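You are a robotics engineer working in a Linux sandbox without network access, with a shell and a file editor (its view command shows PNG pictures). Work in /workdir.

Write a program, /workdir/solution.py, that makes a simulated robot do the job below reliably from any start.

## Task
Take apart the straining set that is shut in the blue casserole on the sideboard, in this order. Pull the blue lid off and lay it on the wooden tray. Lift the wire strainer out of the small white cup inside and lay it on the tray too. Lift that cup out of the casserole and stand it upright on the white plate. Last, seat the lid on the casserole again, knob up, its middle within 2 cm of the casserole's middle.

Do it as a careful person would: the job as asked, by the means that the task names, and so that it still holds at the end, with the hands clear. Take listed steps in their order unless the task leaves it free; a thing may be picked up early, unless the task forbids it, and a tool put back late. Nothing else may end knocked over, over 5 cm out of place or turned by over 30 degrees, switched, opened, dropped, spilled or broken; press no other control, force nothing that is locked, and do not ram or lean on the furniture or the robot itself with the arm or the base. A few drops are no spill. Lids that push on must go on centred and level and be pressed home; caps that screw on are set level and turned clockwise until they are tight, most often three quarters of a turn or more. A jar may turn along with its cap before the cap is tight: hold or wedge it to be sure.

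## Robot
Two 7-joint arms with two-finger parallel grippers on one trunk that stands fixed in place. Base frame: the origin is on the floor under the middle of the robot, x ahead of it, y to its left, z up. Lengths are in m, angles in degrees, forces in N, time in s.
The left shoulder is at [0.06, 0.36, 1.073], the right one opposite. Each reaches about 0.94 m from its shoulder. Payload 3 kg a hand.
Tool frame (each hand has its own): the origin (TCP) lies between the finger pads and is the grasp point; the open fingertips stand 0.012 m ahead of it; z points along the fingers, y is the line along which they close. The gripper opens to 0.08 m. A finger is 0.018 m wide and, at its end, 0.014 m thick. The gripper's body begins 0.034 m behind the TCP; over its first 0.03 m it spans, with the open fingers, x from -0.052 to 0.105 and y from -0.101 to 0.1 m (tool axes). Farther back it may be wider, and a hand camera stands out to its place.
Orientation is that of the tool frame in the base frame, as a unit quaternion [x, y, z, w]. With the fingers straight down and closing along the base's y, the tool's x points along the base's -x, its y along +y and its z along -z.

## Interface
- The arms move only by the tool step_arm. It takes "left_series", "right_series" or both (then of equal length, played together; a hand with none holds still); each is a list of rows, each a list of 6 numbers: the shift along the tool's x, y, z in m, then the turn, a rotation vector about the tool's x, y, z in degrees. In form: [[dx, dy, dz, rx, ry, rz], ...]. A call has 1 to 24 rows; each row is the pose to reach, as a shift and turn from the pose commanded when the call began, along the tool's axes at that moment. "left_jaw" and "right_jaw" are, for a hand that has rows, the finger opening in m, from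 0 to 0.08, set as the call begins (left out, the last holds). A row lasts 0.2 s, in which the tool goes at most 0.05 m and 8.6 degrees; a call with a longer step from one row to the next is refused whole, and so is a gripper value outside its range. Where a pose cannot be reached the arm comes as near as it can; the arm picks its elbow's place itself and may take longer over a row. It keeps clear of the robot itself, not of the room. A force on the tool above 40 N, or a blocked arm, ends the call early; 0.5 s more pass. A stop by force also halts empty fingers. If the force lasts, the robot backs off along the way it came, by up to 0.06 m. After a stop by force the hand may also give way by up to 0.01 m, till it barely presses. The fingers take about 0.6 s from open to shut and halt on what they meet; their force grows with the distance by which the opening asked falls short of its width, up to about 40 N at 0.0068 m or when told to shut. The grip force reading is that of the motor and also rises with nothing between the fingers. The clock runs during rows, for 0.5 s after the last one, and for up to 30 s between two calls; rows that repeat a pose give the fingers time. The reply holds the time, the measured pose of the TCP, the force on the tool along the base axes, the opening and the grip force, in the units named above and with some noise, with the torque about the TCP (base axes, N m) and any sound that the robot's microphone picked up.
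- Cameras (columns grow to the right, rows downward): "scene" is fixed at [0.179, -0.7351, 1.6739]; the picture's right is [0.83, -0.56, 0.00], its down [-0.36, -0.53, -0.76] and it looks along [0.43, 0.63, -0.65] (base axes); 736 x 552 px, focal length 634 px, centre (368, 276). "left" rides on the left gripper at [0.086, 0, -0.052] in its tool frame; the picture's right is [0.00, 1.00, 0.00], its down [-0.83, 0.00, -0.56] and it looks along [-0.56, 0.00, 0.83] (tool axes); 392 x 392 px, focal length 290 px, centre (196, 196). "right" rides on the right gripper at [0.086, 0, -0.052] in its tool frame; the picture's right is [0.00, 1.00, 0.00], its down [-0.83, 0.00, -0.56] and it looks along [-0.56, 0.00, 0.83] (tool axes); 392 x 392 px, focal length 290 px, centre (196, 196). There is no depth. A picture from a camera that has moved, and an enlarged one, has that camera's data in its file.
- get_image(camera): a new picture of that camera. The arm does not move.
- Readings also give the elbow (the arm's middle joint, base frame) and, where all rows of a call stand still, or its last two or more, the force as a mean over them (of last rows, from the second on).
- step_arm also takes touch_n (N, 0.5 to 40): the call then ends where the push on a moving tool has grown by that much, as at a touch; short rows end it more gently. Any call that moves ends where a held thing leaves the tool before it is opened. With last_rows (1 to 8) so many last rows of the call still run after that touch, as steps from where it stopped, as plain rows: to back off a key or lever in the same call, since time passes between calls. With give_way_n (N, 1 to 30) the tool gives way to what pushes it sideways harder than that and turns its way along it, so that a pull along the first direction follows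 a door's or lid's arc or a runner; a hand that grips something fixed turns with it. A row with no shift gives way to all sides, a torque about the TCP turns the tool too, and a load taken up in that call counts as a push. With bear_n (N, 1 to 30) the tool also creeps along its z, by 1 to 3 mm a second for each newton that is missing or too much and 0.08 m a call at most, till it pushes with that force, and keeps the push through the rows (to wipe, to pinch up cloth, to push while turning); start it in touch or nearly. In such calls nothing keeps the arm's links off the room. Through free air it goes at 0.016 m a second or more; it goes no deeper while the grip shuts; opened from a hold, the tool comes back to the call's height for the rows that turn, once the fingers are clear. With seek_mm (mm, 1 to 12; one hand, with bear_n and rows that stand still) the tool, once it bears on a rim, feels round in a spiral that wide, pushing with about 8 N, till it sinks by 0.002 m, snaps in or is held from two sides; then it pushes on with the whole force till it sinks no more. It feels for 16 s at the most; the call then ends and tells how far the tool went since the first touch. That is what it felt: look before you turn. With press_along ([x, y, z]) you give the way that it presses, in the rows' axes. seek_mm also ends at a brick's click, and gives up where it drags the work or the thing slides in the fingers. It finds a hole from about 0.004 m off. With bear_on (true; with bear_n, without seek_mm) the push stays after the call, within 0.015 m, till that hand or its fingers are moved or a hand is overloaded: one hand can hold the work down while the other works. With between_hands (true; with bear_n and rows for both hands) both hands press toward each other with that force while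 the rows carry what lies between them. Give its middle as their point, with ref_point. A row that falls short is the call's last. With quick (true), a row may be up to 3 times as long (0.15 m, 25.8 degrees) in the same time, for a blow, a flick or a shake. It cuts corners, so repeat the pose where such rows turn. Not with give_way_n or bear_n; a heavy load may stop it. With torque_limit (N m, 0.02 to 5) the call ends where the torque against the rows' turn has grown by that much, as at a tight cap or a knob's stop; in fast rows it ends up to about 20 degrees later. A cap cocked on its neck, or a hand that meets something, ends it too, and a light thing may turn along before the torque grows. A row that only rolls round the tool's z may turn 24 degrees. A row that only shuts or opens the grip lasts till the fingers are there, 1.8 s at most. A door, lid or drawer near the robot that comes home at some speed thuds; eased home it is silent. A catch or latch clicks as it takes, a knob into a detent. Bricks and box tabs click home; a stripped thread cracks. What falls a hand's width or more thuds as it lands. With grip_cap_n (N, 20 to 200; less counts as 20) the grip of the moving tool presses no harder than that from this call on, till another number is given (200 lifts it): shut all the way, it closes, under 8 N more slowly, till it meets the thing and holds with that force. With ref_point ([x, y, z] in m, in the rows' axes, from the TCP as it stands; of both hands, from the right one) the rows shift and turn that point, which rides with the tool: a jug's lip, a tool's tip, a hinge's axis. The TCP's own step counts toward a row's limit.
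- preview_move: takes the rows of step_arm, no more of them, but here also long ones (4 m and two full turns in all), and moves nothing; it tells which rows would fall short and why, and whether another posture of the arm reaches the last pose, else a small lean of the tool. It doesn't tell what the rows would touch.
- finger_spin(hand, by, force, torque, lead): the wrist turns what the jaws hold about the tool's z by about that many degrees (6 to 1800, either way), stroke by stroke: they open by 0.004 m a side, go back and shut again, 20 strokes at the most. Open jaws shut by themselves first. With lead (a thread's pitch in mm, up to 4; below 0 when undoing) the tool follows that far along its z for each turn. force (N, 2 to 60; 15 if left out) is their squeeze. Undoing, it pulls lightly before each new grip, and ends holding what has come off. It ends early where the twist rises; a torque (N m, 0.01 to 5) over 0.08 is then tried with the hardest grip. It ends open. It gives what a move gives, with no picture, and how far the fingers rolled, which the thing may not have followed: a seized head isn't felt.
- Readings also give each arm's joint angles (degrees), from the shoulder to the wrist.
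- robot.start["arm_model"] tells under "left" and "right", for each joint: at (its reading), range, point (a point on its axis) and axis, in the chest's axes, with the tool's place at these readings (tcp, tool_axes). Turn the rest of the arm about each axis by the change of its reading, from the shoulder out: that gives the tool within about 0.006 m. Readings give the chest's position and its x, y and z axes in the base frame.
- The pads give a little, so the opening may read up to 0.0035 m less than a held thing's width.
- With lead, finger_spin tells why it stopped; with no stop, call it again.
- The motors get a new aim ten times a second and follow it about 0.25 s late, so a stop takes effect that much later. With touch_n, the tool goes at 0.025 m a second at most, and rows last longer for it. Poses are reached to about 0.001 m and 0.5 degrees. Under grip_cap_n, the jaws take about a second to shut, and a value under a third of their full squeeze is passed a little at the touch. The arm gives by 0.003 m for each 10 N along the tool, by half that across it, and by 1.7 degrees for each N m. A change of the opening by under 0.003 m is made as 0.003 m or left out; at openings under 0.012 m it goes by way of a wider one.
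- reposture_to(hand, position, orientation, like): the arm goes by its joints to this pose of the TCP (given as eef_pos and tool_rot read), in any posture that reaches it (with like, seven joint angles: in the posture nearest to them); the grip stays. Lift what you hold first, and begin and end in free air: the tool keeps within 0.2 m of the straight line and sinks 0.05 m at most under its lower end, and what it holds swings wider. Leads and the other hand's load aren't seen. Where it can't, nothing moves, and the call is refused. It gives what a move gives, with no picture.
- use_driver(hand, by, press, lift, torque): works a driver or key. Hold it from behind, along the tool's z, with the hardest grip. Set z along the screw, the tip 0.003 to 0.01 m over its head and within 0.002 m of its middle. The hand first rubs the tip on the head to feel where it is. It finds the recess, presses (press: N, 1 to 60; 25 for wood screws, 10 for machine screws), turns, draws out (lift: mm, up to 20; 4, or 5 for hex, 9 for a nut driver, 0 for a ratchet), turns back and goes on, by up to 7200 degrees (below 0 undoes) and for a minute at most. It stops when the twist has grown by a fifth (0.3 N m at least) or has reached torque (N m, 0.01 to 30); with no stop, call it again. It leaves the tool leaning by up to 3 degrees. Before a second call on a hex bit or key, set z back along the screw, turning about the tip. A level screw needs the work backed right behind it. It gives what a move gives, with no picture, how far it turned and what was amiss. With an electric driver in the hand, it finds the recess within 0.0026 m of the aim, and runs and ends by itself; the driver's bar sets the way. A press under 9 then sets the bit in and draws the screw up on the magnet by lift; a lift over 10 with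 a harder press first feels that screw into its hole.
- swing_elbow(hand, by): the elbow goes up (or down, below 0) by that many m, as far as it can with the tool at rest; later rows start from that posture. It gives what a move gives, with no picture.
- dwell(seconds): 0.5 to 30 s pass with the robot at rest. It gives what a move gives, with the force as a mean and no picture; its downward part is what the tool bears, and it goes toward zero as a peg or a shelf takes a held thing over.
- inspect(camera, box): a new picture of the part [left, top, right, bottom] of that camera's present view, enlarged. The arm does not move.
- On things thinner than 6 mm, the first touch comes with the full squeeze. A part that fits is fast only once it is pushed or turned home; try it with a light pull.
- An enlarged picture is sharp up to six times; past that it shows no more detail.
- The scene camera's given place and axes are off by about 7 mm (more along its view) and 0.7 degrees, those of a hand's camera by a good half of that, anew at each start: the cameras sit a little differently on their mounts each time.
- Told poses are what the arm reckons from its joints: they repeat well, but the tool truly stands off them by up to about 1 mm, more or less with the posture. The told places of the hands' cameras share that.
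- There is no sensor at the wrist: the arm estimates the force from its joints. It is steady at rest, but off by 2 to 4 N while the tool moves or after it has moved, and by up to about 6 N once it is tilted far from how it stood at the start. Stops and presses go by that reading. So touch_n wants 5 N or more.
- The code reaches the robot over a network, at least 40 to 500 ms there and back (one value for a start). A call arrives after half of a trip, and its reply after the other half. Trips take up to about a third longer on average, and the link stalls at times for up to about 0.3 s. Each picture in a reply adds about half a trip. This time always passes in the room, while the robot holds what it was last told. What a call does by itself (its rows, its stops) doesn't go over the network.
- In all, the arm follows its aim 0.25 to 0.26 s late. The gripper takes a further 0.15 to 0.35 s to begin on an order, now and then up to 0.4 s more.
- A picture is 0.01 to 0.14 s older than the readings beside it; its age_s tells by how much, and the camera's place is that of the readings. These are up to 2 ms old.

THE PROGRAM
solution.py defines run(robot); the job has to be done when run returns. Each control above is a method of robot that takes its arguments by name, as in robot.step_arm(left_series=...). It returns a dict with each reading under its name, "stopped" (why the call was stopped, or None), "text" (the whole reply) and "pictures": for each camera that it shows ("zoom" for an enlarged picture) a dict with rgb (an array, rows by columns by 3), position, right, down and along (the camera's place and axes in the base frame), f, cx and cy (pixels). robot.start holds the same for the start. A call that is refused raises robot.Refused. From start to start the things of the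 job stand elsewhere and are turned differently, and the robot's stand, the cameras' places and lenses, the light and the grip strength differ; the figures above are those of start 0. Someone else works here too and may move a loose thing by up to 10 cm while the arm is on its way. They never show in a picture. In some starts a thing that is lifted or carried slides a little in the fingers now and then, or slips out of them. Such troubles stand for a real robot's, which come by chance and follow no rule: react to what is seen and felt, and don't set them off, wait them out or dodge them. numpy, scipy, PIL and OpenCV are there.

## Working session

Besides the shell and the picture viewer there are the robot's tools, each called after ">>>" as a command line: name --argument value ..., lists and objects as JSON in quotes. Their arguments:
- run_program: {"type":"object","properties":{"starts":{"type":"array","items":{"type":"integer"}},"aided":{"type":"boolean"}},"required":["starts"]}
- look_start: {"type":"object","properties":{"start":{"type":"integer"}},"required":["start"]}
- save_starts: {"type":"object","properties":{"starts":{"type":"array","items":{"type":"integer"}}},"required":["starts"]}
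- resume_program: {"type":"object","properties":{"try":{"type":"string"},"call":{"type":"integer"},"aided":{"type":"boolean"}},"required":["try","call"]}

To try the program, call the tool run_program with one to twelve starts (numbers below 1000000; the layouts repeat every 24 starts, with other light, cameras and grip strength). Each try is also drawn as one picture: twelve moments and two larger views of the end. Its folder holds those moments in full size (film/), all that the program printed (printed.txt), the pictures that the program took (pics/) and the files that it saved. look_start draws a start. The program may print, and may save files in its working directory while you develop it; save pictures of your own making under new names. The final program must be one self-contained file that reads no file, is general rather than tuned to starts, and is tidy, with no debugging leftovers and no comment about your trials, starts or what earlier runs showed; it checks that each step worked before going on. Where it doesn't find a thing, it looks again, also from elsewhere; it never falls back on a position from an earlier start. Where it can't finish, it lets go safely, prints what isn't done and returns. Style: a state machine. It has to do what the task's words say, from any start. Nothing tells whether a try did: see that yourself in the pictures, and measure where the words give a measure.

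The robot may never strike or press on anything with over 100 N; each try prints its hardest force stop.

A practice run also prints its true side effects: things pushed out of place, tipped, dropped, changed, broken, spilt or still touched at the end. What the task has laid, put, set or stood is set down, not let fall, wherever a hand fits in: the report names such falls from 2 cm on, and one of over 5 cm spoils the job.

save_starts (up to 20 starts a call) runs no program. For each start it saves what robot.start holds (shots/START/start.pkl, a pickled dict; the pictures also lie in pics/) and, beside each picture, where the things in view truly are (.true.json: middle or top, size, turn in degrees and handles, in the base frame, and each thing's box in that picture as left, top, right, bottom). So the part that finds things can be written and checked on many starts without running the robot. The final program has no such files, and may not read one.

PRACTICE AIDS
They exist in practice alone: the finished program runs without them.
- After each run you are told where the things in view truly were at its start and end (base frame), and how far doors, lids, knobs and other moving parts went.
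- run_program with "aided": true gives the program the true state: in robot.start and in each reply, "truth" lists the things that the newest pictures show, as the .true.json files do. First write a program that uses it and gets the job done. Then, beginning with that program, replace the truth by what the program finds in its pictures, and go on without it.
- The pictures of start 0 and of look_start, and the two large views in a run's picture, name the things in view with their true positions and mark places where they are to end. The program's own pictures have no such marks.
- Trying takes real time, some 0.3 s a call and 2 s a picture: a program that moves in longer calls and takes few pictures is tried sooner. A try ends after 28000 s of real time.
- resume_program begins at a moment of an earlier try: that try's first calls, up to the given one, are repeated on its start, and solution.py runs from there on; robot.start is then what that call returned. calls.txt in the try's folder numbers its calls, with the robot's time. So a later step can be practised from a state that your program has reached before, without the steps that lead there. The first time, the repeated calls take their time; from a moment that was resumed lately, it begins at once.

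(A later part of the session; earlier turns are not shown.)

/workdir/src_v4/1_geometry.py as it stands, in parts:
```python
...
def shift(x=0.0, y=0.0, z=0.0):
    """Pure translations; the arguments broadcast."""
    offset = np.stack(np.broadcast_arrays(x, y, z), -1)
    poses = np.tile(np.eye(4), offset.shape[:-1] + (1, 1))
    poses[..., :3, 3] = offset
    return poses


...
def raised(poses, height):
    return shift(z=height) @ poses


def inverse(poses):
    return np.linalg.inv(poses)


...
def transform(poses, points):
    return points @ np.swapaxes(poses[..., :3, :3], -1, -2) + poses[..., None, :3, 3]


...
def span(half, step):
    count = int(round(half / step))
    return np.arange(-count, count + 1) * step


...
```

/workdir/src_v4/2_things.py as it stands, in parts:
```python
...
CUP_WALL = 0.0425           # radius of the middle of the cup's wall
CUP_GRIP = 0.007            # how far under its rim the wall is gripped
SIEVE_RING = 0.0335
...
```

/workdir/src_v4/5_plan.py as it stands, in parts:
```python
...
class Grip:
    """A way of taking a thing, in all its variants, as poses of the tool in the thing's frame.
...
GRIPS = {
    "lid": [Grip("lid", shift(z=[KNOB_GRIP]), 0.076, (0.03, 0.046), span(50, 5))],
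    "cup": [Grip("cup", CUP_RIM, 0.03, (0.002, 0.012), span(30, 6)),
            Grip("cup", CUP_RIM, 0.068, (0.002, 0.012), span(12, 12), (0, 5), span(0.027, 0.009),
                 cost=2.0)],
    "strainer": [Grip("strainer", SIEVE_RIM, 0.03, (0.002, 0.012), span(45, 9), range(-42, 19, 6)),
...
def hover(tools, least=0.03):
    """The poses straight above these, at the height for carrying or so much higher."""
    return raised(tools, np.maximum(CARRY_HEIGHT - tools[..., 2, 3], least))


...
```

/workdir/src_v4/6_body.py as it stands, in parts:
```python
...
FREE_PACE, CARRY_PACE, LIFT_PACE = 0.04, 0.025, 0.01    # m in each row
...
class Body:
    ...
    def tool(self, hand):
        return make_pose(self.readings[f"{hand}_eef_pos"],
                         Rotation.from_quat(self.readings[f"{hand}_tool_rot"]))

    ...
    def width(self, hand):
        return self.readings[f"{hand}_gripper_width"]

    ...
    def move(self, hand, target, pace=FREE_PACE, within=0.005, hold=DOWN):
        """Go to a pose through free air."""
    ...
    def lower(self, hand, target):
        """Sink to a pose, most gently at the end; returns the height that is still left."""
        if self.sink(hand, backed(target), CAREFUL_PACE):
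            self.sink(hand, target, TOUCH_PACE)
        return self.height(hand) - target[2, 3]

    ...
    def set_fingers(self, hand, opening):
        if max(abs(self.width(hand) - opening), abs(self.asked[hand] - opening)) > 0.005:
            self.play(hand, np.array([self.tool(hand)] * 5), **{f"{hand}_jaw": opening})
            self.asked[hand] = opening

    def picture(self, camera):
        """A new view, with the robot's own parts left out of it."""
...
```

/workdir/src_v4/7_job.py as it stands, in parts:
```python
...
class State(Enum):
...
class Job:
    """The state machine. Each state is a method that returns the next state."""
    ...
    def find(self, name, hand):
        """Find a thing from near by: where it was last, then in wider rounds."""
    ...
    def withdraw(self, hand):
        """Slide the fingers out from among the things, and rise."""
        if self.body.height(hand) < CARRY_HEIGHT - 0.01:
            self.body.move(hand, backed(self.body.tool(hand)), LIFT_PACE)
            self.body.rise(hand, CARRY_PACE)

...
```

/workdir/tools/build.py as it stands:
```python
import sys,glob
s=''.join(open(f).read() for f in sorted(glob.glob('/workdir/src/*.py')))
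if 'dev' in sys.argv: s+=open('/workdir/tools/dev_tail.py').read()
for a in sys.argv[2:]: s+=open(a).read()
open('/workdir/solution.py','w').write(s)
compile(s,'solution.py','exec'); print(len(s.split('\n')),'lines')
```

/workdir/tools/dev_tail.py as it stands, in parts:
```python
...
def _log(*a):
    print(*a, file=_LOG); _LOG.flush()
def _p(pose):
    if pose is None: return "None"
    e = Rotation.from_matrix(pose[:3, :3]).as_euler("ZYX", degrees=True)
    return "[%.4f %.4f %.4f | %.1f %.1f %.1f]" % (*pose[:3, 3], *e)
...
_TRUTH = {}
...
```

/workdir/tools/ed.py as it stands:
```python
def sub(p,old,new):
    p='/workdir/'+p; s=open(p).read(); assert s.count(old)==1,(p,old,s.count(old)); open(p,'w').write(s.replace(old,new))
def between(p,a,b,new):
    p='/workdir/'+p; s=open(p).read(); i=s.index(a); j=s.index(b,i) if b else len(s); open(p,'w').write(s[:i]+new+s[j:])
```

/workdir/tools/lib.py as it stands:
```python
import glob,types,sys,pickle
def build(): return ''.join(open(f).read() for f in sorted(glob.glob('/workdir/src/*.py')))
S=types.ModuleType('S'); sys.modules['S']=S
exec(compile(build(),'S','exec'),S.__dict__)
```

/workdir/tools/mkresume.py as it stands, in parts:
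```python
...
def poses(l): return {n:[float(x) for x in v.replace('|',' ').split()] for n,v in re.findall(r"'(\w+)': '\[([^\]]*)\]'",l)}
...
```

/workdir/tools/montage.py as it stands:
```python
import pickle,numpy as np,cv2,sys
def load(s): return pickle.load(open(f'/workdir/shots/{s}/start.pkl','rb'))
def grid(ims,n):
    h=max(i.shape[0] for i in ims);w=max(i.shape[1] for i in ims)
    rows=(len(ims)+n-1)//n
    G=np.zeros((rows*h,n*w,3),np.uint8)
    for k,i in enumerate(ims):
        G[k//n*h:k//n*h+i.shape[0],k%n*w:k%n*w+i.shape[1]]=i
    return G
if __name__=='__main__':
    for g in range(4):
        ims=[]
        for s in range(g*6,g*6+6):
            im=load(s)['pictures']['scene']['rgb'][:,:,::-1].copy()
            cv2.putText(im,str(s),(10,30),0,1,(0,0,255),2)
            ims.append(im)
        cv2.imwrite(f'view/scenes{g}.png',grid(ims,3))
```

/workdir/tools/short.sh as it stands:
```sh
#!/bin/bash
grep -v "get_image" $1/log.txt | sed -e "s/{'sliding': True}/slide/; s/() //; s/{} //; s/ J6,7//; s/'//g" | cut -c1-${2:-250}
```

```bash
cd /workdir && bash tools/short.sh runs/016_start18 200 | awk '/LOOK stand/{f=1} f' | grep -E "plan |left_jaw: 0.0}|STOP|TROUBLE|HELD|LOCATE cup.*r 0.12 ->|text|extra" | tail -32; echo; bash tools/short.sh runs/016_start20 200 | awk '/LOOK stand/{f=1} f' | grep -E "plan |_jaw: 0.0}|STOP|TROUBLE|HELD|cup views" | head -20; grep -h "jaw': 0.0}" runs/016_start*/log.txt | grep -o "w 0.00[0-9]* g [0-9]*" | tr '\n' ';'
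```

```text
  #137 t244.5 left rows 11 {touch_n: 7.0} pos [0.6108, -0.1, 0.8847] F [0.2, -1.0, 0.7] T [0.12, 0.09, 0.05] w 0.0301 g 0 [55.3, -62.7] STOP row 5 (left hand): the force on the tool changed by as much
  #138 t245.9 left rows 9 {touch_n: 7.0} pos [0.6109, -0.0999, 0.8847] F [0.0, -1.2, 0.3] T [0.2, -0.02, 0.08] w 0.0301 g 0 [55.3, -62.7] STOP row 4 (left hand): the force on the tool changed by as mu
!! TROUBLE grasp Trouble(the hand met something on its way to the cup)
  LOCATE cup views [56, 57, 58] r 0.12 -> ok [0.6320 -0.1079 0.8726 | -0.1 0.0 0.2] score 0.77 sup 0.90 seen 3.00 true [0.631, -0.108, 0.849] [0.826, 0.872] tilt 0 err 1.0 0.1 0.4s
  plan left cost 5.5 hold [0.0000 0.0425 -0.0070 | -0.0 -12.0 180.0] grasp [0.6221 -0.0855 0.8656 | 22.9 -12.0 -174.7] release [0.5866 0.2419 0.8630 | 150.0 -12.0 -180.0] rest [0.6078 0.2787 0.8700 | 
  #158 t286.4 left rows 5 {left_jaw: 0.0} pos [0.6216, -0.0874, 0.8689] F [-1.7, -1.7, 2.9] T [-0.31, -0.18, -0.28] w 0.0076 g 30 [49.2, -111.5] 
  #159 t289.8 left rows 14 pos [0.6234, -0.0864, 1.0013] F [-0.8, 0.2, -0.6] T [0.02, -0.24, -0.11] w 0.0000 g 24 [66.7, -113.5] STOP row 14 (left hand): the held thing left the tool; the commanded 
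!! TROUBLE grasp Trouble(the left hand was stopped: stopped in row 14 (left hand): the held thing left the tool; the commanded pose is now the measured one)
  LOCATE cup views [62, 63, 64] r 0.12 -> ok [0.6043 -0.0619 0.8729 | 0.1 -4.6 -3.5] score 0.76 sup 0.85 seen 3.00 true [0.606, -0.064, 0.849] [0.826, 0.872] tilt 0 err -1.7 2.1 0.4s
  plan left cost 2.9 hold [0.0000 0.0425 -0.0070 | -0.0 -6.0 180.0] grasp [0.6091 -0.1046 0.8689 | -174.4 -1.8 -176.0] release [0.6076 0.2371 0.8630 | 180.0 -6.0 180.0] rest [0.6076 0.2796 0.8700 | 18
  #178 t326.0 left rows 5 {left_jaw: 0.0} pos [0.6093, -0.1044, 0.8711] F [0.6, -1.7, 4.8] T [0.38, -0.03, -0.06] w 0.0061 g 31 [54.6, 29.7] 
  #179 t328.6 left rows 14 pos [0.6091, -0.1034, 0.963] F [-0.3, -1.1, -1.2] T [0.06, 0.03, 0.03] w 0.0000 g 22 [62.0, 31.8] STOP row 10 (left hand): the held thing left the tool; the commanded 
!! TROUBLE grasp Trouble(the left hand was stopped: stopped in row 10 (left hand): the held thing left the tool; the commanded pose is now the measured one)
  LOCATE cup views [68, 69, 70] r 0.12 -> ok [0.6003 -0.1387 0.8728 | -0.3 0.9 -1.8] score 0.76 sup 0.88 seen 3.00 true [0.599, -0.14, 0.849] [0.826, 0.872] tilt 0 err 1.3 1.3 0.4s
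  plan left cost 2.3 hold [0.0000 0.0425 -0.0070 | 180.0 -18.0 180.0] grasp [0.5908 -0.0991 0.8656 | -168.1 -18.0 179.5] release [0.6404 0.2519 0.8630 | 50.0 -18.0 180.0] rest [0.6078 0.2793 0.8700 | 
  #206 t373.2 left rows 5 {left_jaw: 0.0} pos [0.5906, -0.0994, 0.8666] F [-1.6, -2.0, 1.5] T [-0.16, -0.02, -0.18] w 0.0070 g 31 [77.0, 31.1] 
  #207 t376.9 left rows 14 pos [0.5905, -0.0996, 1.0044] F [-0.2, 1.1, -0.7] T [-0.07, -0.03, -0.04] w 0.0000 g 24 [90.1, 37.1] STOP row 14 (left hand): the held thing left the tool; the commanded 
     extra {heard: thud}
     text [heard: thud]
!! TROUBLE grasp Trouble(the left hand was stopped: stopped in row 14 (left hand): the held thing left the tool; the commanded pose is now the measured one)
  LOCATE cup views [77, 78, 79] r 0.12 -> ok [0.5896 -0.0605 0.8756 | 0.2 3.1 -9.3] score 0.75 sup 0.81 seen 3.00 true [0.59, -0.064, 0.849] [0.826, 0.872] tilt 0 err -0.4 3.5 0.4s
  plan left cost 3.4 hold [0.0000 0.0425 -0.0070 | -0.0 0.0 180.0] grasp [0.6145 -0.0953 0.8660 | -143.3 -1.1 -179.8] release [0.5863 0.2426 0.8630 | 150.0 0.0 -180.0] rest [0.6075 0.2794 0.8700 | 150
  #232 t419.9 left rows 5 {left_jaw: 0.0} pos [0.6149, -0.0957, 0.8682] F [-1.2, -1.5, 3.0] T [0.48, 0.23, 0.05] w 0.0048 g 31 [61.5, 55.8] 
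  HELD cup thought [0.6071 0.2804 1.0120 | 149.9 0.2 0.2] true [0.606, 0.278, 0.985] [0.958, 1.011] 4 149.0
  #241 t437.6 left rows 11 {touch_n: 7.0} pos [0.5873, 0.2423, 0.8688] F [-0.6, 0.0, -1.1] T [0.02, -0.09, 0.0] w 0.0045 g 31 [37.8, -37.9] STOP row 11 (left hand): the force on the tool changed by as
  #242 t439.1 left rows 3 {touch_n: 7.0} pos [0.5864, 0.2426, 0.8687] F [-1.0, 0.6, 1.2] T [0.14, -0.24, -0.06] w 0.0045 g 31 [37.1, -38.2] STOP row 3 (left hand): the force on the tool changed by as 
  HELD cup thought [0.6076 0.2794 0.8760 | 150.0 0.4 -0.5] true [0.607, 0.278, 0.849] [0.823, 0.875] 3 149.0
  LOCATE cup views [91, 92, 93] r 0.12 -> ok [0.6095 0.2768 0.8669 | 0.0 2.0 2.2] score 0.74 sup 0.94 seen 3.00 true [0.606, 0.276, 0.847] [0.824, 0.87] tilt 0 err 3.5 0.8 0.4s
  plan right cost 0.0 hold [0.0000 0.0000 0.0400 | 180.0 0.0 180.0] grasp [0.6404 -0.5533 0.8777 | 162.0 0.2 179.8] release [0.6102 -0.0964 0.9735 | -150.0 0.0 -180.0] rest [0.6102 -0.0964 0.9335 | 30
  HELD lid thought [0.6101 -0.0963 0.9643 | 30.1 0.3 -0.1] true [0.61, -0.097, 0.986] [0.955, 1.017] 0 -84.0
  HELD lid thought [0.6099 -0.0955 0.9338 | 30.1 -0.3 0.2] true [0.61, -0.096, 0.955] [0.924, 0.987] 0 -84.0
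  LOCATE cup views [115, 116, 117] r 0.12 -> ok [0.6095 0.2769 0.8664 | 0.0 1.6 1.8] score 0.74 sup 0.95 seen 3.00 true [0.606, 0.276, 0.847] [0.824, 0.87] tilt 0 err 3.5 0.9 0.4s

  LOCATE cup views [45, 46, 47] r 0.12 -> ok [0.5715 0.0867 0.8745 | -0.0 1.9 1.9] score 0.70 sup 0.92 seen 3.00 true [0.571, 0.086, 0.849] [0.826, 0.872] tilt 0 err 0.5 0.7 0.4s
  plan left cost 2.1 hold [0.0000 0.0425 -0.0070 | 180.0 -18.0 180.0] grasp [0.5845 0.1274 0.8684 | 162.4 -20.4 178.7] release [0.3846 0.3235 0.8630 | 180.0 -18.0 180.0] rest [0.3846 0.2810 0.8700 | 0
  STAYS cup views [48] thought [0.5715 0.0867 0.8745 | -0.0 1.9 1.9] sup 0.81 seen 1.00 drift 3.2
  LOCATE cup views [48] r 0.12 slide -> ok [0.5722 0.0864 0.8745 | -0.0 1.9 1.9] score 0.77 sup 0.85 seen 1.00 true [0.571, 0.086, 0.849] [0.826, 0.872] tilt 0 err 1.2 0.4 0.1s
  STAYS cup views [49] thought [0.5715 0.0867 0.8745 | -0.0 1.9 1.9] sup 0.38 seen 0.27 drift 3.6
  LOCATE cup views [49] r 0.12 slide -> MISS [0.5825 0.0863 0.8745 | -0.0 1.9 1.9] score 0.21 sup 0.40 seen 0.21 true [0.626, 0.075, 0.849] [0.826, 0.872] tilt 0 err -43.5 11.3 0.1s
  #112 t243.0 left rows 5 {left_jaw: 0.0} pos [0.5846, 0.1274, 0.8684] F [0.2, -0.9, -1.0] T [0.12, 0.03, 0.18] w 0.0000 g 34 [66.0, 1.3] 
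!! TROUBLE grasp Trouble(the fingers did not shut well on the cup)
  LOCATE cup views [51, 52, 53] r 0.12 -> ok [0.6248 0.0760 0.8736 | 0.0 -2.8 1.3] score 0.71 sup 0.88 seen 3.00 true [0.626, 0.075, 0.849] [0.826, 0.872] tilt 0 err -1.2 1.0 0.4s
  plan left cost 2.2 hold [0.0000 0.0425 -0.0070 | 180.0 -18.0 180.0] grasp [0.5936 0.1046 0.8657 | -132.3 -15.2 -178.7] release [0.4051 0.3177 0.8630 | 150.0 -18.0 180.0] rest [0.3839 0.2809 0.8700 |
  STAYS cup views [54] thought [0.6248 0.0760 0.8736 | 0.0 -2.8 1.3] sup 0.85 seen 1.00 drift 3.7
  LOCATE cup views [54] r 0.12 slide -> ok [0.6262 0.0755 0.8736 | 0.0 -2.8 1.3] score 0.78 sup 0.81 seen 1.00 true [0.626, 0.075, 0.849] [0.826, 0.872] tilt 0 err 0.2 0.5 0.1s
  STAYS cup views [55] thought [0.6248 0.0760 0.8736 | 0.0 -2.8 1.3] sup 0.60 seen 0.31 drift 0.6
  LOCATE cup views [55] r 0.12 slide -> ok [0.6244 0.0762 0.8736 | 0.0 -2.8 1.3] score 0.42 sup 0.64 seen 0.29 true [0.626, 0.075, 0.849] [0.826, 0.872] tilt 0 err -1.6 1.2 0.1s
  #133 t285.1 left rows 5 {left_jaw: 0.0} pos [0.5933, 0.1045, 0.8663] F [-1.5, 0.6, 2.6] T [-0.2, -0.26, 0.28] w 0.0065 g 45 [48.3, 47.2] 
  HELD cup thought [0.3831 0.2795 1.0131 | -29.7 0.3 -0.1] true [0.382, 0.282, 0.987] [0.96, 1.014] 4 -124.0
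  #141 t303.8 left rows 11 {touch_n: 7.0} pos [0.4053, 0.3176, 0.8681] F [0.2, 1.4, -2.5] T [0.11, -0.09, -0.05] w 0.0065 g 45 [45.3, -13.0] STOP row 11 (left hand): the force on the tool changed by a
  #142 t305.2 left rows 3 {touch_n: 7.0} pos [0.4052, 0.3177, 0.8675] F [0.0, 1.1, -0.7] T [0.0, -0.03, 0.01] w 0.0065 g 45 [45.3, -13.3] STOP row 3 (left hand): the force on the tool changed by as mu
  HELD cup thought [0.3840 0.2810 0.8750 | -29.9 -0.2 -0.7] true [0.383, 0.283, 0.849] [0.823, 0.875] 3 -124.0
  LOCATE cup views [62, 63, 64] r 0.12 -> ok [0.3850 0.2851 0.8691 | 0.0 3.7 2.3] score 0.68 sup 0.94 seen 3.00 true [0.383, 0.284, 0.847] [0.824, 0.87] tilt 0 err 2.0 1.1 0.3s
w 0.0054 g 31;w 0.0051 g 31;w 0.0076 g 30;w 0.0061 g 31;w 0.0070 g 31;w 0.0048 g 31;w 0.0050 g 38;w 0.0056 g 40;w 0.0048 g 45;w 0.0000 g 34;w 0.0065 g 45;w 0.0046 g 41;w 0.0056 g 40;w 0.0049 g 34;w 0.0050 g 34;w 0.0050 g 32;w 0.0059 g 32;
```

View /workdir/runs/016_start18/film.png

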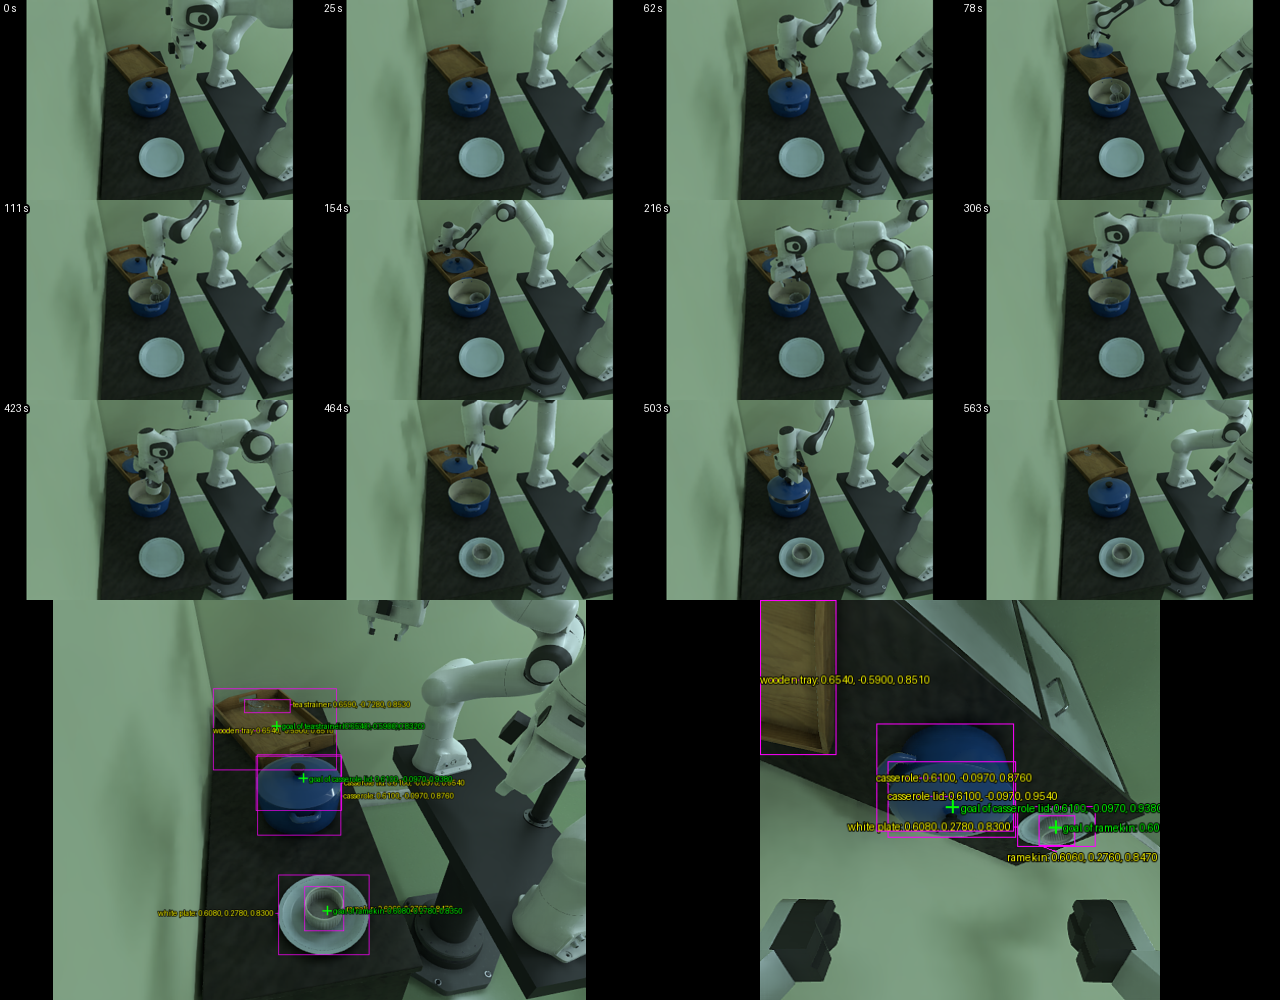

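```bash
cd /workdir && cat tools/mkresume.py; echo ----; cat /tmp/probe.py 2>/dev/null | head -60; echo ----; cat tools/showv.py; sed -n 100,120p runs/016_start18/calls.txt | cut -c1-150; grep -h -A3 '"ramekin"' shots/*/pics/*.true.json 2>/dev/null | head -5
```

```text
"""mkresume.py RUN done [extra.py]: /tmp/resume.py sets the job up as it stood after `done` steps of that run"""
import sys,re
run,done=sys.argv[1],int(sys.argv[2])
L=open(f'/workdir/runs/{run}/log.txt').read().split('\n')
def poses(l): return {n:[float(x) for x in v.replace('|',' ').split()] for n,v in re.findall(r"'(\w+)': '\[([^\]]*)\]'",l)}
m=poses([l for l in L if l.startswith('  mounts')][-1]); l=[l for l in L if l.startswith('  layout')][done]
on=l[l.rindex('{'):]
open('/tmp/resume.py','w').write(f'''
def _P(v): return make_pose(v[:3], Rotation.from_euler("ZYX", v[3:], degrees=True))
def _survey(self):
    self.body.mounts.update({{c: _P(v) for c, v in {m}.items()}})
    P = {{n: _P(v) for n, v in {poses(l)}.items()}}
    self.layout = Layout(P["lid"], P["plate"], P["tray"]); self.layout.poses = P; self.layout.on = {on}
    self.calibrated = True; self.todo = list(STEPS[{done}:])
    return State.LOOK
Job.survey = _survey
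''')
----
_grips = grips
def grips(name):
    if name != "strainer": return _grips(name)
    at, way, tilt, roll = grid((60, 75, 90, 105, 120, 240, 255, 270, 285, 300), (-90, 90), span(36, 6), span(24, 4))
    holds = turn(z=at) @ shift(0.0325, 0, -0.003) @ turn(z=way) @ turn(x=roll) @ DOWN @ turn(y=tilt)
    fits = SHAPES[name].distance(np.eye(4), transform(holds, np.r_[PALM, LENS])).min(-1) > 0.004
    return holds[fits], ((tilt / 40) ** 2 + (roll / 16) ** 2)[fits]
HELD_WIDTH["strainer"] = (0.0005, 0.03)
_check = Job.check
def _check2(self):
    _check(self); return State.DONE
Job.check = _check2
MOST_TROUBLES = 1
Job.check_place = lambda self, name, cameras: [self.body.picture(c) for c in cameras]
----
"""showv.py run item... ; item = view index (with the last fit or stays record that used it) """
import sys; sys.path.insert(0,'/workdir/tools')
from showloc import *
ims=[]; size=480
for a in sys.argv[1:]:
    if '_start' in a: R=load(a); continue
    if a.isdigit(): size=int(a); continue
    name,i=a.split(':'); i=int(i)
    Ls=[L for L in R.get('stays',[])+R['locates'] if i in L['views'] and (L['name']==name or not name)]
    if Ls:
        L=Ls[0]; v=[v for v in views_of(R,L) if v.index==i][0]; items=[(name,L['pose'],(0,0,255))] if name else []
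    else:
        d=R['views'][i]; v=View(d['camera'],d['picture'],{d['camera']:np.eye(4)}); items=[]
    im=draw(v,items,2)
    if v.camera=='scene' and Ls:
        c=v.pixels(transform(inverse(v.pose),place_of(L['pose'])[None]))[0]*2
        x,y=int(np.clip(c[0]-392,0,im.shape[1]-784)),int(np.clip(c[1]-392,0,im.shape[0]-784)); im=im[y:y+784,x:x+784].copy()
    im=cv2.resize(im,(size,size),interpolation=cv2.INTER_AREA)
    cv2.putText(im,f'{name} {i} {v.camera}',(5,18),0,.6,(0,255,255),1); ims.append(im)
cv2.imwrite('/workdir/view/m.png',G(ims,min(len(ims),1500//size)))
100 171.8 s get_image
101 173.5 s step_arm
102 173.6 s get_image
103 181.3 s step_arm
104 184.6 s step_arm
105 184.7 s get_image
106 187.0 s step_arm
107 187.1 s get_image
108 189.4 s step_arm
109 189.6 s get_image
110 192.7 s step_arm
111 194.9 s step_arm
112 197.7 s step_arm
113 197.9 s get_image
114 203.5 s step_arm
115 206.1 s step_arm
116 206.2 s get_image
117 208.5 s step_arm
118 209.9 s step_arm
119 211.2 s dwell
120 212.4 s step_arm
```

```bash
cd /workdir && grep -h "HELD cup" runs/0*/log.txt | awk '{print $6,$7,$8,$9,$10,$11,"|",$13,$14,$15,$18}' | sed 's/[][,]//g' | awk '{printf "%.1f/%s ", ($10-$1+0.023)*1000, $11}' ; echo; for d in runs/0*_start*; do [ -f $d/log.txt ] && n=$(grep -c "held thing left" $d/log.txt) && [ $n -gt 0 ] && echo $d $(grep -E "^!!.*held thing|^== (GRASP|CARRY|SET)" $d/log.txt | grep -B1 "^!!" | grep "^==" | awk '{print $2":"$5}') ; done
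```

```text
-27.5/158.0 -35.2/-29.0 -28.8/125.0 -29.3/-177.0 -28.5/172.0 -33.4/-30.0 -31.5/-29.0 -31.9/169.0 -24.6/170.0 -31.9/-50.0 -28.5/-50.0 -31.1/68.0 -30.3/68.0 -30.7/129.0 -23.5/127.0 -27.7/116.0 -26.0/117.0 -31.4/145.0 -29.8/145.0 -33.4/133.0 -31.3/133.0 -28.8/60.0 -27.6/61.0 -31.0/149.0 -30.0/149.0 -30.0/49.0 -26.8/48.0 -30.1/-124.0 -29.0/-124.0 -30.4/161.0 -25.0/162.0 -30.2/55.0 -24.9/55.0 -32.7/-48.0 -27.2/-49.0 
runs/006_start4 GRASP:lid
runs/007_start1 GRASP:lid
runs/007_start3 GRASP:lid
runs/016_start18 GRASP:cup GRASP:cup GRASP:cup GRASP:cup
```

```bash
cd /workdir && python3 tools/mkresume.py 016_start18 2 && cat > /tmp/probe.py <<'EOF'

def _probe(self):
    body, L = self.body, self.layout
    self.find("cup", "left")
    for depth in (0.007, 0.012, 0.017, 0.007, 0.022, 0.012, 0.017):
        GRIPS["cup"] = [Grip("cup", shift(0, [CUP_WALL], -depth), 0.03, (0.002, 0.012), span(30, 6))]
        body.picture("left")
        T = _TRUTH["ramekin"]; L.poses["cup"] = shift(*T["centre"][:2], T["foot_top_z"][1])
        plan = self.plan = L.plan("cup", "plate")
        if plan is None: _log("PROBE none", depth); continue
        _log("PROBE depth", depth, plan.hand, "cost %.1f" % plan.cost, _p(plan.hold), _p(plan.grasp))
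        h = plan.hand
        body.set_fingers(h, 0.03); body.move(h, hover(plan.grasp, 0.08))
        _log("PROBE short", body.lower(h, plan.grasp))
        body.set_fingers(h, 0.0)
        def note(tag):
            body.picture(h); T = _TRUTH["ramekin"]
            rel = transform(inverse(body.tool(h) @ inverse(plan.hold)), np.array([T["centre"]]))[0] + (0, 0, 0.023)
            _log("PROBE", tag, "t %.1f" % body.readings["clock"], np.round(rel * 1e3, 1), "tilt", T["tilt"], "w", body.width(h), "g", body.readings[h + "_grasp_force"], "T", body.readings[h + "_ft_torque"])
        note("shut")
        try:
            body.move(h, raised(plan.grasp, 0.02), LIFT_PACE)
            for k in range(4):
                note("held"); self.body.robot.dwell(seconds=2)
            body.move(h, raised(plan.grasp, 0.006), LIFT_PACE, 0.002)
            note("down")
        except Trouble as e: _log("PROBE lost", e)
        body.set_fingers(h, 0.03); self.withdraw(h)
    return State.DONE
Job.look = _probe
EOF
python3 tools/build.py dev /tmp/resume.py /tmp/probe.py
```

```text
1578 lines
```

>>> resume_program --try "016_start18" --call 102 --aided true

```text
start 18: the program ran to its end; ended at 520 s after 223 calls; force stops 1, the hardest at 47 N; side effects: none; picture: runs/017_start18/film.png
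truly, at the start (base frame, m): casserole lid middle [0.61, -0.097, 0.954], turned -90.0 degrees; wooden tray middle [0.654, -0.59, 0.851], turned 112.0 degrees; white plate middle [0.608, 0.278, 0.83], turned -142.0 degrees; casserole middle [0.61, -0.097, 0.876], turned -90.0 degrees
truly, at the end (base frame, m): casserole lid middle [0.64, -0.553, 0.859], turned -132.0 degrees; wooden tray middle [0.654, -0.59, 0.851], turned 112.0 degrees; tea strainer middle [0.659, -0.728, 0.853], turned -6.0 degrees; ramekin middle [0.649, -0.105, 0.849], turned -98.0 degrees; white plate middle [0.608, 0.278, 0.83], turned -142.0 degrees; casserole middle [0.61, -0.097, 0.876], turned -90.0 degrees
```

```bash
cd /workdir && grep -E "PROBE|STOP" runs/017_start18/log.txt | cut -c1-210
```

```text
PROBE depth 0.007 left cost 2.1 [0.0000 0.0425 -0.0070 | 180.0 -12.0 180.0] [0.6054 -0.0849 0.8650 | 108.0 -12.0 180.0]
PROBE short -0.0009000000000000119
PROBE shut t 202.0 [-1.6  1.1  0.3] tilt 0 w 0.0065 g 31.0 T [0.02, 0.15, -0.09]
PROBE held t 203.4 [ -2.5   0.7 -20.1] tilt 0 w 0.004 g 30.7 T [0.18, 0.06, -0.11]
PROBE held t 203.4 [ -2.5   0.7 -20.1] tilt 0 w 0.004 g 30.7 T [0.18, 0.06, -0.11]
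PROBE held t 203.4 [ -2.5   0.7 -20.1] tilt 0 w 0.004 g 30.7 T [0.18, 0.06, -0.11]
PROBE held t 203.4 [ -2.5   0.7 -20.1] tilt 0 w 0.004 g 30.7 T [0.18, 0.06, -0.11]
  #24 t215.7 left rows 2 {} pos [0.6054, -0.0848, 0.886] F [-2.4, -0.7, 2.4] T [0.02, -0.2, -0.16] w 0.0000 g 24 J6,7 [68.9, -35.9] STOP row 1 (left hand): the held thing left the tool; the commanded p
PROBE lost the left hand was stopped: stopped in row 1 (left hand): the held thing left the tool; the commanded pose is now the measured one
PROBE depth 0.012 left cost 2.1 [0.0000 0.0425 -0.0120 | 180.0 -12.0 180.0] [0.6054 -0.0819 0.8600 | 108.0 -12.0 180.0]
  #30 t227.5 left rows 2 {'touch_n': 7.0} pos [0.6058, -0.0823, 0.8857] F [-0.4, -0.6, 1.7] T [0.04, -0.11, -0.17] w 0.0300 g 0 J6,7 [68.2, -35.7] STOP row 2 (left hand): the force on the tool changed by as muc
  #31 t228.8 left rows 2 {'touch_n': 7.0} pos [0.6055, -0.0823, 0.8856] F [-0.6, -1.0, 1.8] T [0.07, -0.11, -0.14] w 0.0300 g 0 J6,7 [68.3, -35.5] STOP row 2 (left hand): the force on the tool changed by as muc
PROBE short 0.025600000000000067
PROBE shut t 231.0 [ 43.1  78.5 -25.5] tilt 0 w 0.0 g 24.1 T [-0.01, -0.01, -0.11]
  #38 t235.5 left rows 1 {} pos [0.6076, -0.0831, 0.8856] F [0.3, -1.3, 3.6] T [0.06, 0.02, -0.05] w 0.0000 g 0 J6,7 [67.8, -35.2] STOP row 1 (left hand): the force on the tool passed its limit at 47 
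PROBE lost the left hand was stopped: stopped in row 1 (left hand): the force on the tool passed its limit at 47 N (the readings are from after the stop); the commanded pose is now the measured one
PROBE depth 0.017 left cost 6.7 [0.0000 0.0425 -0.0170 | -0.0 18.0 180.0] [0.6242 -0.1283 0.8550 | 114.0 18.0 180.0]
PROBE short -0.00019999999999997797
PROBE shut t 253.8 [-2.5  2.3 -1. ] tilt 1 w 0.0065 g 31.6 T [0.06, -0.09, 0.11]
PROBE held t 255.2 [-2.2  2.8 -1.5] tilt 4 w 0.0061 g 30.9 T [-0.05, 0.08, -0.07]
PROBE held t 255.2 [-2.6  1.9 -1.5] tilt 4 w 0.0061 g 30.9 T [-0.05, 0.08, -0.07]
PROBE held t 255.2 [-2.6  1.9 -2.5] tilt 4 w 0.0061 g 30.9 T [-0.05, 0.08, -0.07]
PROBE held t 255.2 [-2.6  1.9 -2.5] tilt 4 w 0.0061 g 30.9 T [-0.05, 0.08, -0.07]
PROBE down t 267.5 [-1.8  2.  -2.6] tilt 4 w 0.0061 g 31.1 T [0.0, 0.16, 0.25]
PROBE depth 0.007 right cost 3.3 [0.0000 0.0425 -0.0070 | 180.0 -24.0 180.0] [0.6206 -0.1271 0.8650 | -72.0 -24.0 180.0]
PROBE depth 0.007 left cost 3.7 [0.0000 0.0425 -0.0070 | -0.0 -24.0 180.0] [0.6360 -0.0796 0.8650 | 36.0 -24.0 180.0]
PROBE short 9.999999999998899e-05
PROBE shut t 310.3 [ 0.6  1.3 -0.2] tilt 0 w 0.0066 g 30.7 T [0.05, -0.27, 0.04]
PROBE held t 311.5 [-0.3  2.2 -2.4] tilt 3 w 0.0065 g 31.0 T [0.07, -0.05, -0.14]
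PROBE held t 311.5 [-0.3  2.2 -2.4] tilt 3 w 0.0065 g 31.0 T [0.07, -0.05, -0.14]
PROBE held t 311.5 [-0.3  2.2 -2.4] tilt 3 w 0.0065 g 31.0 T [0.07, -0.05, -0.14]
PROBE held t 311.5 [-0.3  2.2 -2.4] tilt 3 w 0.0065 g 31.0 T [0.07, -0.05, -0.14]
PROBE down t 323.9 [-0.5  2.5 -2.8] tilt 3 w 0.0063 g 30.8 T [0.06, 0.07, 0.02]
PROBE depth 0.012 left cost 2.7 [0.0000 0.0425 -0.0120 | -0.0 24.0 180.0] [0.6196 -0.1251 0.8600 | 108.0 24.0 180.0]
PROBE short 0.00040000000000006697
PROBE shut t 343.3 [-1.6  2.1 -0.9] tilt 1 w 0.0058 g 31.2 T [0.14, -0.14, 0.11]
PROBE held t 344.6 [-1.4  2.6 -3.4] tilt 4 w 0.0057 g 30.9 T [0.03, 0.29, 0.03]
PROBE held t 344.6 [-1.7  1.7 -3.3] tilt 4 w 0.0057 g 30.9 T [0.03, 0.29, 0.03]
PROBE held t 344.6 [-1.7  1.7 -3.3] tilt 5 w 0.0057 g 30.9 T [0.03, 0.29, 0.03]
PROBE held t 344.6 [-1.7  1.7 -3.3] tilt 5 w 0.0057 g 30.9 T [0.03, 0.29, 0.03]
PROBE down t 356.9 [-2.1  2.7 -3.3] tilt 4 w 0.0057 g 30.9 T [0.09, 0.03, 0.24]
PROBE depth 0.017 left cost 3.7 [0.0000 0.0425 -0.0170 | -0.0 -18.0 180.0] [0.6330 -0.0806 0.8550 | 36.0 -18.0 180.0]
PROBE short 0.00019999999999997797
PROBE shut t 377.0 [ 0.7  2.  -0.5] tilt 0 w 0.0066 g 31.1 T [-0.2, -0.18, 0.06]
PROBE held t 378.2 [ 0.7  2.2 -1.9] tilt 3 w 0.0065 g 31.4 T [0.21, 0.04, -0.03]
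PROBE held t 378.2 [ 0.7  2.2 -2.9] tilt 3 w 0.0065 g 31.4 T [0.21, 0.04, -0.03]
PROBE held t 378.2 [ 0.7  2.2 -2.9] tilt 3 w 0.0065 g 31.4 T [0.21, 0.04, -0.03]
PROBE held t 378.2 [ 0.7  2.2 -2.9] tilt 3 w 0.0065 g 31.4 T [0.21, 0.04, -0.03]
PROBE down t 390.6 [ 0.6  2.  -3.1] tilt 3 w 0.0065 g 31.0 T [0.1, -0.05, 0.12]
PROBE depth 0.007 left cost 2.8 [0.0000 0.0425 -0.0070 | -0.0 -18.0 180.0] [0.6244 -0.0836 0.8650 | 48.0 -18.0 180.0]
PROBE short 9.999999999998899e-05
PROBE shut t 407.0 [ 2.2  1.6 -0.2] tilt 1 w 0.0067 g 31.7 T [0.01, -0.24, 0.13]
PROBE held t 408.2 [ 1.3  2.2 -2.2] tilt 4 w 0.0066 g 31.3 T [0.05, -0.09, -0.09]
PROBE held t 408.2 [ 1.3  2.2 -2.2] tilt 4 w 0.0066 g 31.3 T [0.05, -0.09, -0.09]
PROBE held t 408.2 [ 1.3  2.2 -2.2] tilt 4 w 0.0066 g 31.3 T [0.05, -0.09, -0.09]
PROBE held t 408.2 [ 1.3  2.2 -2.2] tilt 4 w 0.0066 g 31.3 T [0.05, -0.09, -0.09]
PROBE down t 420.6 [ 1.3  2.7 -2.5] tilt 3 w 0.0066 g 31.0 T [-0.04, -0.12, 0.09]
PROBE depth 0.022 left cost 3.9 [0.0000 0.0425 -0.0220 | -0.0 -12.0 180.0] [0.6216 -0.0850 0.8500 | 54.0 -12.0 180.0]
PROBE short -9.999999999998899e-05
PROBE shut t 438.7 [ 1.1  2.4 -1.5] tilt 1 w 0.006 g 31.0 T [-0.17, -0.4, -0.13]
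PROBE held t 439.9 [ 1.   1.6 -2. ] tilt 4 w 0.0058 g 31.2 T [0.07, 0.06, -0.1]
PROBE held t 439.9 [ 0.5  2.4 -3. ] tilt 4 w 0.0058 g 31.2 T [0.07, 0.06, -0.1]
PROBE held t 439.9 [ 0.5  2.4 -3. ] tilt 4 w 0.0058 g 31.2 T [0.07, 0.06, -0.1]
PROBE held t 439.9 [ 0.5  2.4 -3. ] tilt 4 w 0.0058 g 31.2 T [0.07, 0.06, -0.1]
PROBE down t 452.3 [ 0.9  2.1 -2.8] tilt 4 w 0.0058 g 31.0 T [0.24, -0.02, 0.05]
PROBE depth 0.012 left cost 2.1 [0.0000 0.0425 -0.0120 | -0.0 -12.0 180.0] [0.6172 -0.0857 0.8600 | 60.0 -12.0 180.0]
PROBE short 0.000500000000000056
PROBE shut t 469.9 [ 1.   1.3 -0.8] tilt 0 w 0.0054 g 31.1 T [-0.06, -0.08, 0.1]
PROBE held t 471.1 [ 0.1  2.4 -3.3] tilt 4 w 0.0053 g 31.3 T [-0.01, -0.04, -0.02]
PROBE held t 471.1 [ 0.1  2.4 -3.3] tilt 4 w 0.0053 g 31.3 T [-0.01, -0.04, -0.02]
PROBE held t 471.1 [ 0.1  2.4 -3.3] tilt 4 w 0.0053 g 31.3 T [-0.01, -0.04, -0.02]
PROBE held t 471.1 [ 0.1  2.4 -3.3] tilt 4 w 0.0053 g 31.3 T [-0.01, -0.04, -0.02]
PROBE down t 483.4 [ 0.2  2.3 -3.7] tilt 3 w 0.0053 g 31.1 T [0.27, -0.12, 0.0]
PROBE depth 0.017 left cost 2.8 [0.0000 0.0425 -0.0170 | -0.0 -6.0 180.0] [0.6106 -0.0929 0.8550 | 72.0 -6.0 180.0]
PROBE short 9.999999999998899e-05
PROBE shut t 501.4 [ 0.6  2.2 -1.2] tilt 1 w 0.0066 g 31.0 T [-0.11, -0.38, -0.14]
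PROBE held t 502.6 [ 0.2  1.9 -1.5] tilt 5 w 0.0063 g 31.2 T [0.04, -0.01, -0.14]
PROBE held t 502.6 [ 0.2  1.9 -1.5] tilt 5 w 0.0063 g 31.2 T [0.04, -0.01, -0.14]
PROBE held t 502.6 [ 0.2  1.9 -1.5] tilt 5 w 0.0063 g 31.2 T [0.04, -0.01, -0.14]
PROBE held t 502.6 [ 0.2  1.9 -1.5] tilt 5 w 0.0063 g 31.2 T [0.04, -0.01, -0.14]
PROBE down t 514.9 [ 0.4  1.8 -2. ] tilt 4 w 0.0063 g 31.2 T [0.07, 0.04, 0.14]
```

```bash
cd /workdir && cat tools/t_cup.py; cat tools/showloc.py | head -50; cat tools/t_relocate.py
```

```text
"""plans for the cup anywhere in the casserole"""
import sys; sys.path.insert(0,'/workdir/tools')
from t_plan import *
rnd=np.random.default_rng(0)
for s in [int(a) for a in sys.argv[1:] if a.isdigit()] or range(24):
    L,F=layout(s); L.poses['lid']=L.poses['strainer']=raised(L.poses['tray'],.02); o='%2d'%s
    for d in (0,.005,.01,.02,.03,.038,.045,.052,.06,.066):
        a=rnd.uniform(0,360); L.poses['cup']=F@turn(z=a)@shift(d,0,.872); p=L.plan('cup','plate')
        o+=' | '+('NONE        ' if p is None else '%s %4.1f %3.0f %1.0f'%(p.hand[0],p.cost,1e3*(gap_xy(p.grasp,L.poses['cup'])-CUP_WALL),abs(np.degrees(np.arcsin(p.grasp[2,1])))))
    print(o,flush=True)
print(resource.getrusage(0).ru_maxrss/1e3,'MB')
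"""showloc.py run idx... : draw locate records"""
import sys,pickle; sys.path.insert(0,'/workdir/tools')
from lib import S; from S import *
from draw import draw
from montage import grid as G
def load(run): return pickle.load(open(f'/workdir/runs/{run}/rec.pkl','rb'))
def views_of(R,L):
    V=[]
    for i,f in zip(L['views'],L['free']):
        d=R['views'][i]; v=View(d['camera'],d['picture'],dict(L['mounts']))
        v.free=np.unpackbits(f)[:v.free.size].reshape(v.free.shape).astype(np.float32); v.index=i; V.append(v)
    return V
if __name__=='__main__':
    ims=[]
    for a in sys.argv[1:]:
        if '_start' in a: R=load(a); continue
        name,first=a.split(':')
        L=[L for L in R['locates'] if L['name']==name and L['views'][0]==int(first)][-1]
        for v in views_of(R,L):
            k=2
            im=draw(v,[(name,L['pose'],(0,0,255))],k)
            if v.camera=='scene':
                c=v.pixels(transform(inverse(v.pose),place_of(L['pose'])[None]))[0]*k
                x,y=int(np.clip(c[0]-392,0,im.shape[1]-784)),int(np.clip(c[1]-392,0,im.shape[0]-784)); im=im[y:y+784,x:x+784].copy()
            im=cv2.resize(im,(620,620),interpolation=cv2.INTER_AREA)
            cv2.putText(im,f'{name} {v.index} {v.camera}',(5,18),0,.6,(0,255,255),1); ims.append(im)
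    cv2.imwrite('/workdir/view/m.png',G(ims,3))
"""t_relocate.py name run... : redo the full-freedom locates of a thing"""
import sys,time; sys.path.insert(0,'/workdir/tools')
from showloc import *
TN={"lid":"casserole lid","strainer":"tea strainer","cup":"ramekin"}
name=sys.argv[1]; last={}; _s=S.search
def search(*a,**k):
    r=_s(*a,**k); last['r']=(r[0][r[1].argmax()],r[1].max()); return r
S.search=search
for run in sys.argv[2:]:
    R=load(run); n=0
    for L in R['locates']:
        if L['name']==name and not L['k'] and L['radius']>=MOVED and n<7:
            V=views_of(R,L); t0=time.time(); n+=1
            p=locate(name,V,stances(name,place_of(L['guesses'][0])),L['radius']); T=L['truth'].get(TN[name]); ok=p is not None
            if not ok: p=last['r'][0]
            e=Rotation.from_matrix(p[:3,:3]).as_euler('ZYX',degrees=True)
            c=place_of(p@shift({'strainer':.047}.get(name,0),0,{'strainer':0,'cup':-.023,'lid':.0205}[name]))
            print(run,L['views'][0],'ok  ' if ok else 'MISS','sc %.2f sup %.2f seen %.2f'%(likeness(SHAPES[name],p[None],V,.002)[0],*support(SHAPES[name],p,V)),e.round(0),'err',(1e3*(c-T['centre'])).round(0),'tilt',T['tilt'],'%.0fs'%(time.time()-t0),flush=True)
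```

```bash
cd /workdir && python3 - <<'EOF'
import sys; sys.path.insert(0,'tools')
from ed import sub
sub('src/2_things.py','CUP_GRIP = 0.007 ','CUP_GRIP = 0.016 ')
EOF
python3 tools/build.py >/dev/null; time python3 tools/t_cup.py 0 2 5 7 12 18 20 21; python3 tools/t_plan.py cup | cut -c1-170 | awk 'NR%2==1'
```

```text
 0 | NONE         | l 12.3 -27 5 | l  6.8 -27 5 | l  6.7 -18 5 | l  5.0  -9 5 | l  4.7   0 5 | l  2.1  -0 0 | l  2.8  -0 0 | l  6.2  18 0 | l  8.0  18 0
 2 | NONE         | r 12.3 -27 5 | r  7.0 -27 5 | r  6.7 -18 5 | r  5.1  -9 5 | r  5.2  -9 0 | r  2.1   0 0 | r  2.9  -0 0 | r  6.2  18 0 | r  8.7  18 0
 5 | NONE         | l 12.3 -27 5 | l  6.8 -27 5 | l  6.2 -27 0 | l  5.0  -9 5 | l  4.7   0 5 | l  2.3   0 0 | l  3.0  -0 0 | l  6.1  18 0 | l  7.9  18 0
 7 | NONE         | r 12.3 -27 5 | r  6.7 -27 5 | r  6.8 -18 5 | r  5.8 -18 0 | r  5.4  -9 0 | r  2.1   0 0 | r  2.9   0 0 | r  6.1  18 0 | r  8.6  18 0
12 | NONE         | l 12.4 -27 5 | l  7.2 -27 5 | l  6.2 -27 0 | l  5.0  -9 5 | l  7.4  -0 0 | l  2.2   0 0 | l  2.8  -0 0 | l  6.2  18 0 | r  8.0  18 0
18 | NONE         | l 12.3 -27 5 | l  6.8 -27 5 | l  6.7 -18 5 | l  5.0  -9 5 | l  4.9   0 5 | l  2.1  -0 0 | l  3.2  -0 0 | l  6.1  18 0 | l  8.3  18 0
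20 | NONE         | l 12.3 -27 5 | l  6.9 -27 5 | l  6.2 -27 0 | l  5.0  -9 5 | l  4.7   0 5 | l  2.2  -0 0 | l  2.9  -0 0 | l  6.1  18 0 | l  8.1  18 0
21 | NONE         | l 12.3 -27 5 | l  6.9 -27 5 | l  6.4 -27 0 | l  5.0  -9 5 | l  4.7   0 5 | l  2.1   0 0 | l  3.0   0 0 | l  6.2  18 0 | l  8.0  18 0
308.788 MB
 0 cup      left  2.1 [ln 12 tw   -2 sp  84 b  7 f 16 rm  23] [ln 12 tw  -41 sp  34 b 42 f 13 rm  21] path sp  67  1.0s
 2 cup      right 2.2 [ln 12 tw  -50 sp  61 b  7 f 16 rm  38] [ln 12 tw   86 sp  42 b 36 f  3 rm  35] path sp  16  0.6s
 4 cup      left  2.4 [ln 12 tw   87 sp  40 b  7 f 16 rm 112] [ln 12 tw  -26 sp  95 b 42 f 12 rm  19] path sp  48  1.0s
 6 cup      left  2.1 [ln 12 tw  -23 sp  62 b  7 f 16 rm 110] [ln 12 tw   81 sp  51 b 42 f  3 rm  12] path sp  39  0.9s
 8 cup      left  2.1 [ln 12 tw  -31 sp  94 b  7 f 16 rm  90] [ln 12 tw   75 sp  39 b 42 f  3 rm  13] path sp  46  1.0s
10 cup      left  2.2 [ln 12 tw  -27 sp  54 b  7 f 16 rm  12] [ln 12 tw   55 sp  31 b 42 f  7 rm  11] path sp  53  0.9s
12 cup      left  2.1 [ln 12 tw  -21 sp  94 b  7 f 16 rm  30] [ln 12 tw   63 sp  31 b 42 f  7 rm  16] path sp  64  0.9s
14 cup      left  3.2 [ln 12 tw   97 sp  20 b  7 f 16 rm  28] [ln 12 tw  -15 sp  88 b 42 f 12 rm  21] path sp  30  0.9s
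16 cup      left  2.1 [ln 12 tw  -24 sp  86 b  7 f 16 rm  90] [ln 12 tw   81 sp  37 b 42 f  3 rm  17] path sp  34  0.9s
18 cup      left  2.1 [ln 12 tw  -28 sp  63 b  7 f 16 rm  57] [ln 12 tw   76 sp  36 b 42 f  3 rm  14] path sp  42  1.0s
20 cup      left  2.1 [ln 12 tw   -2 sp  82 b  7 f 16 rm  71] [ln 12 tw   -1 sp  47 b 42 f 15 rm  31] path sp  85  0.9s
22 cup      right 2.1 [ln 12 tw  -43 sp  68 b  7 f 16 rm  92] [ln 12 tw   62 sp  55 b 40 f 12 rm  21] path sp  40  0.9s
333.188 MB
real	1m10.267s
user	1m3.966s
sys	0m5.146s
```

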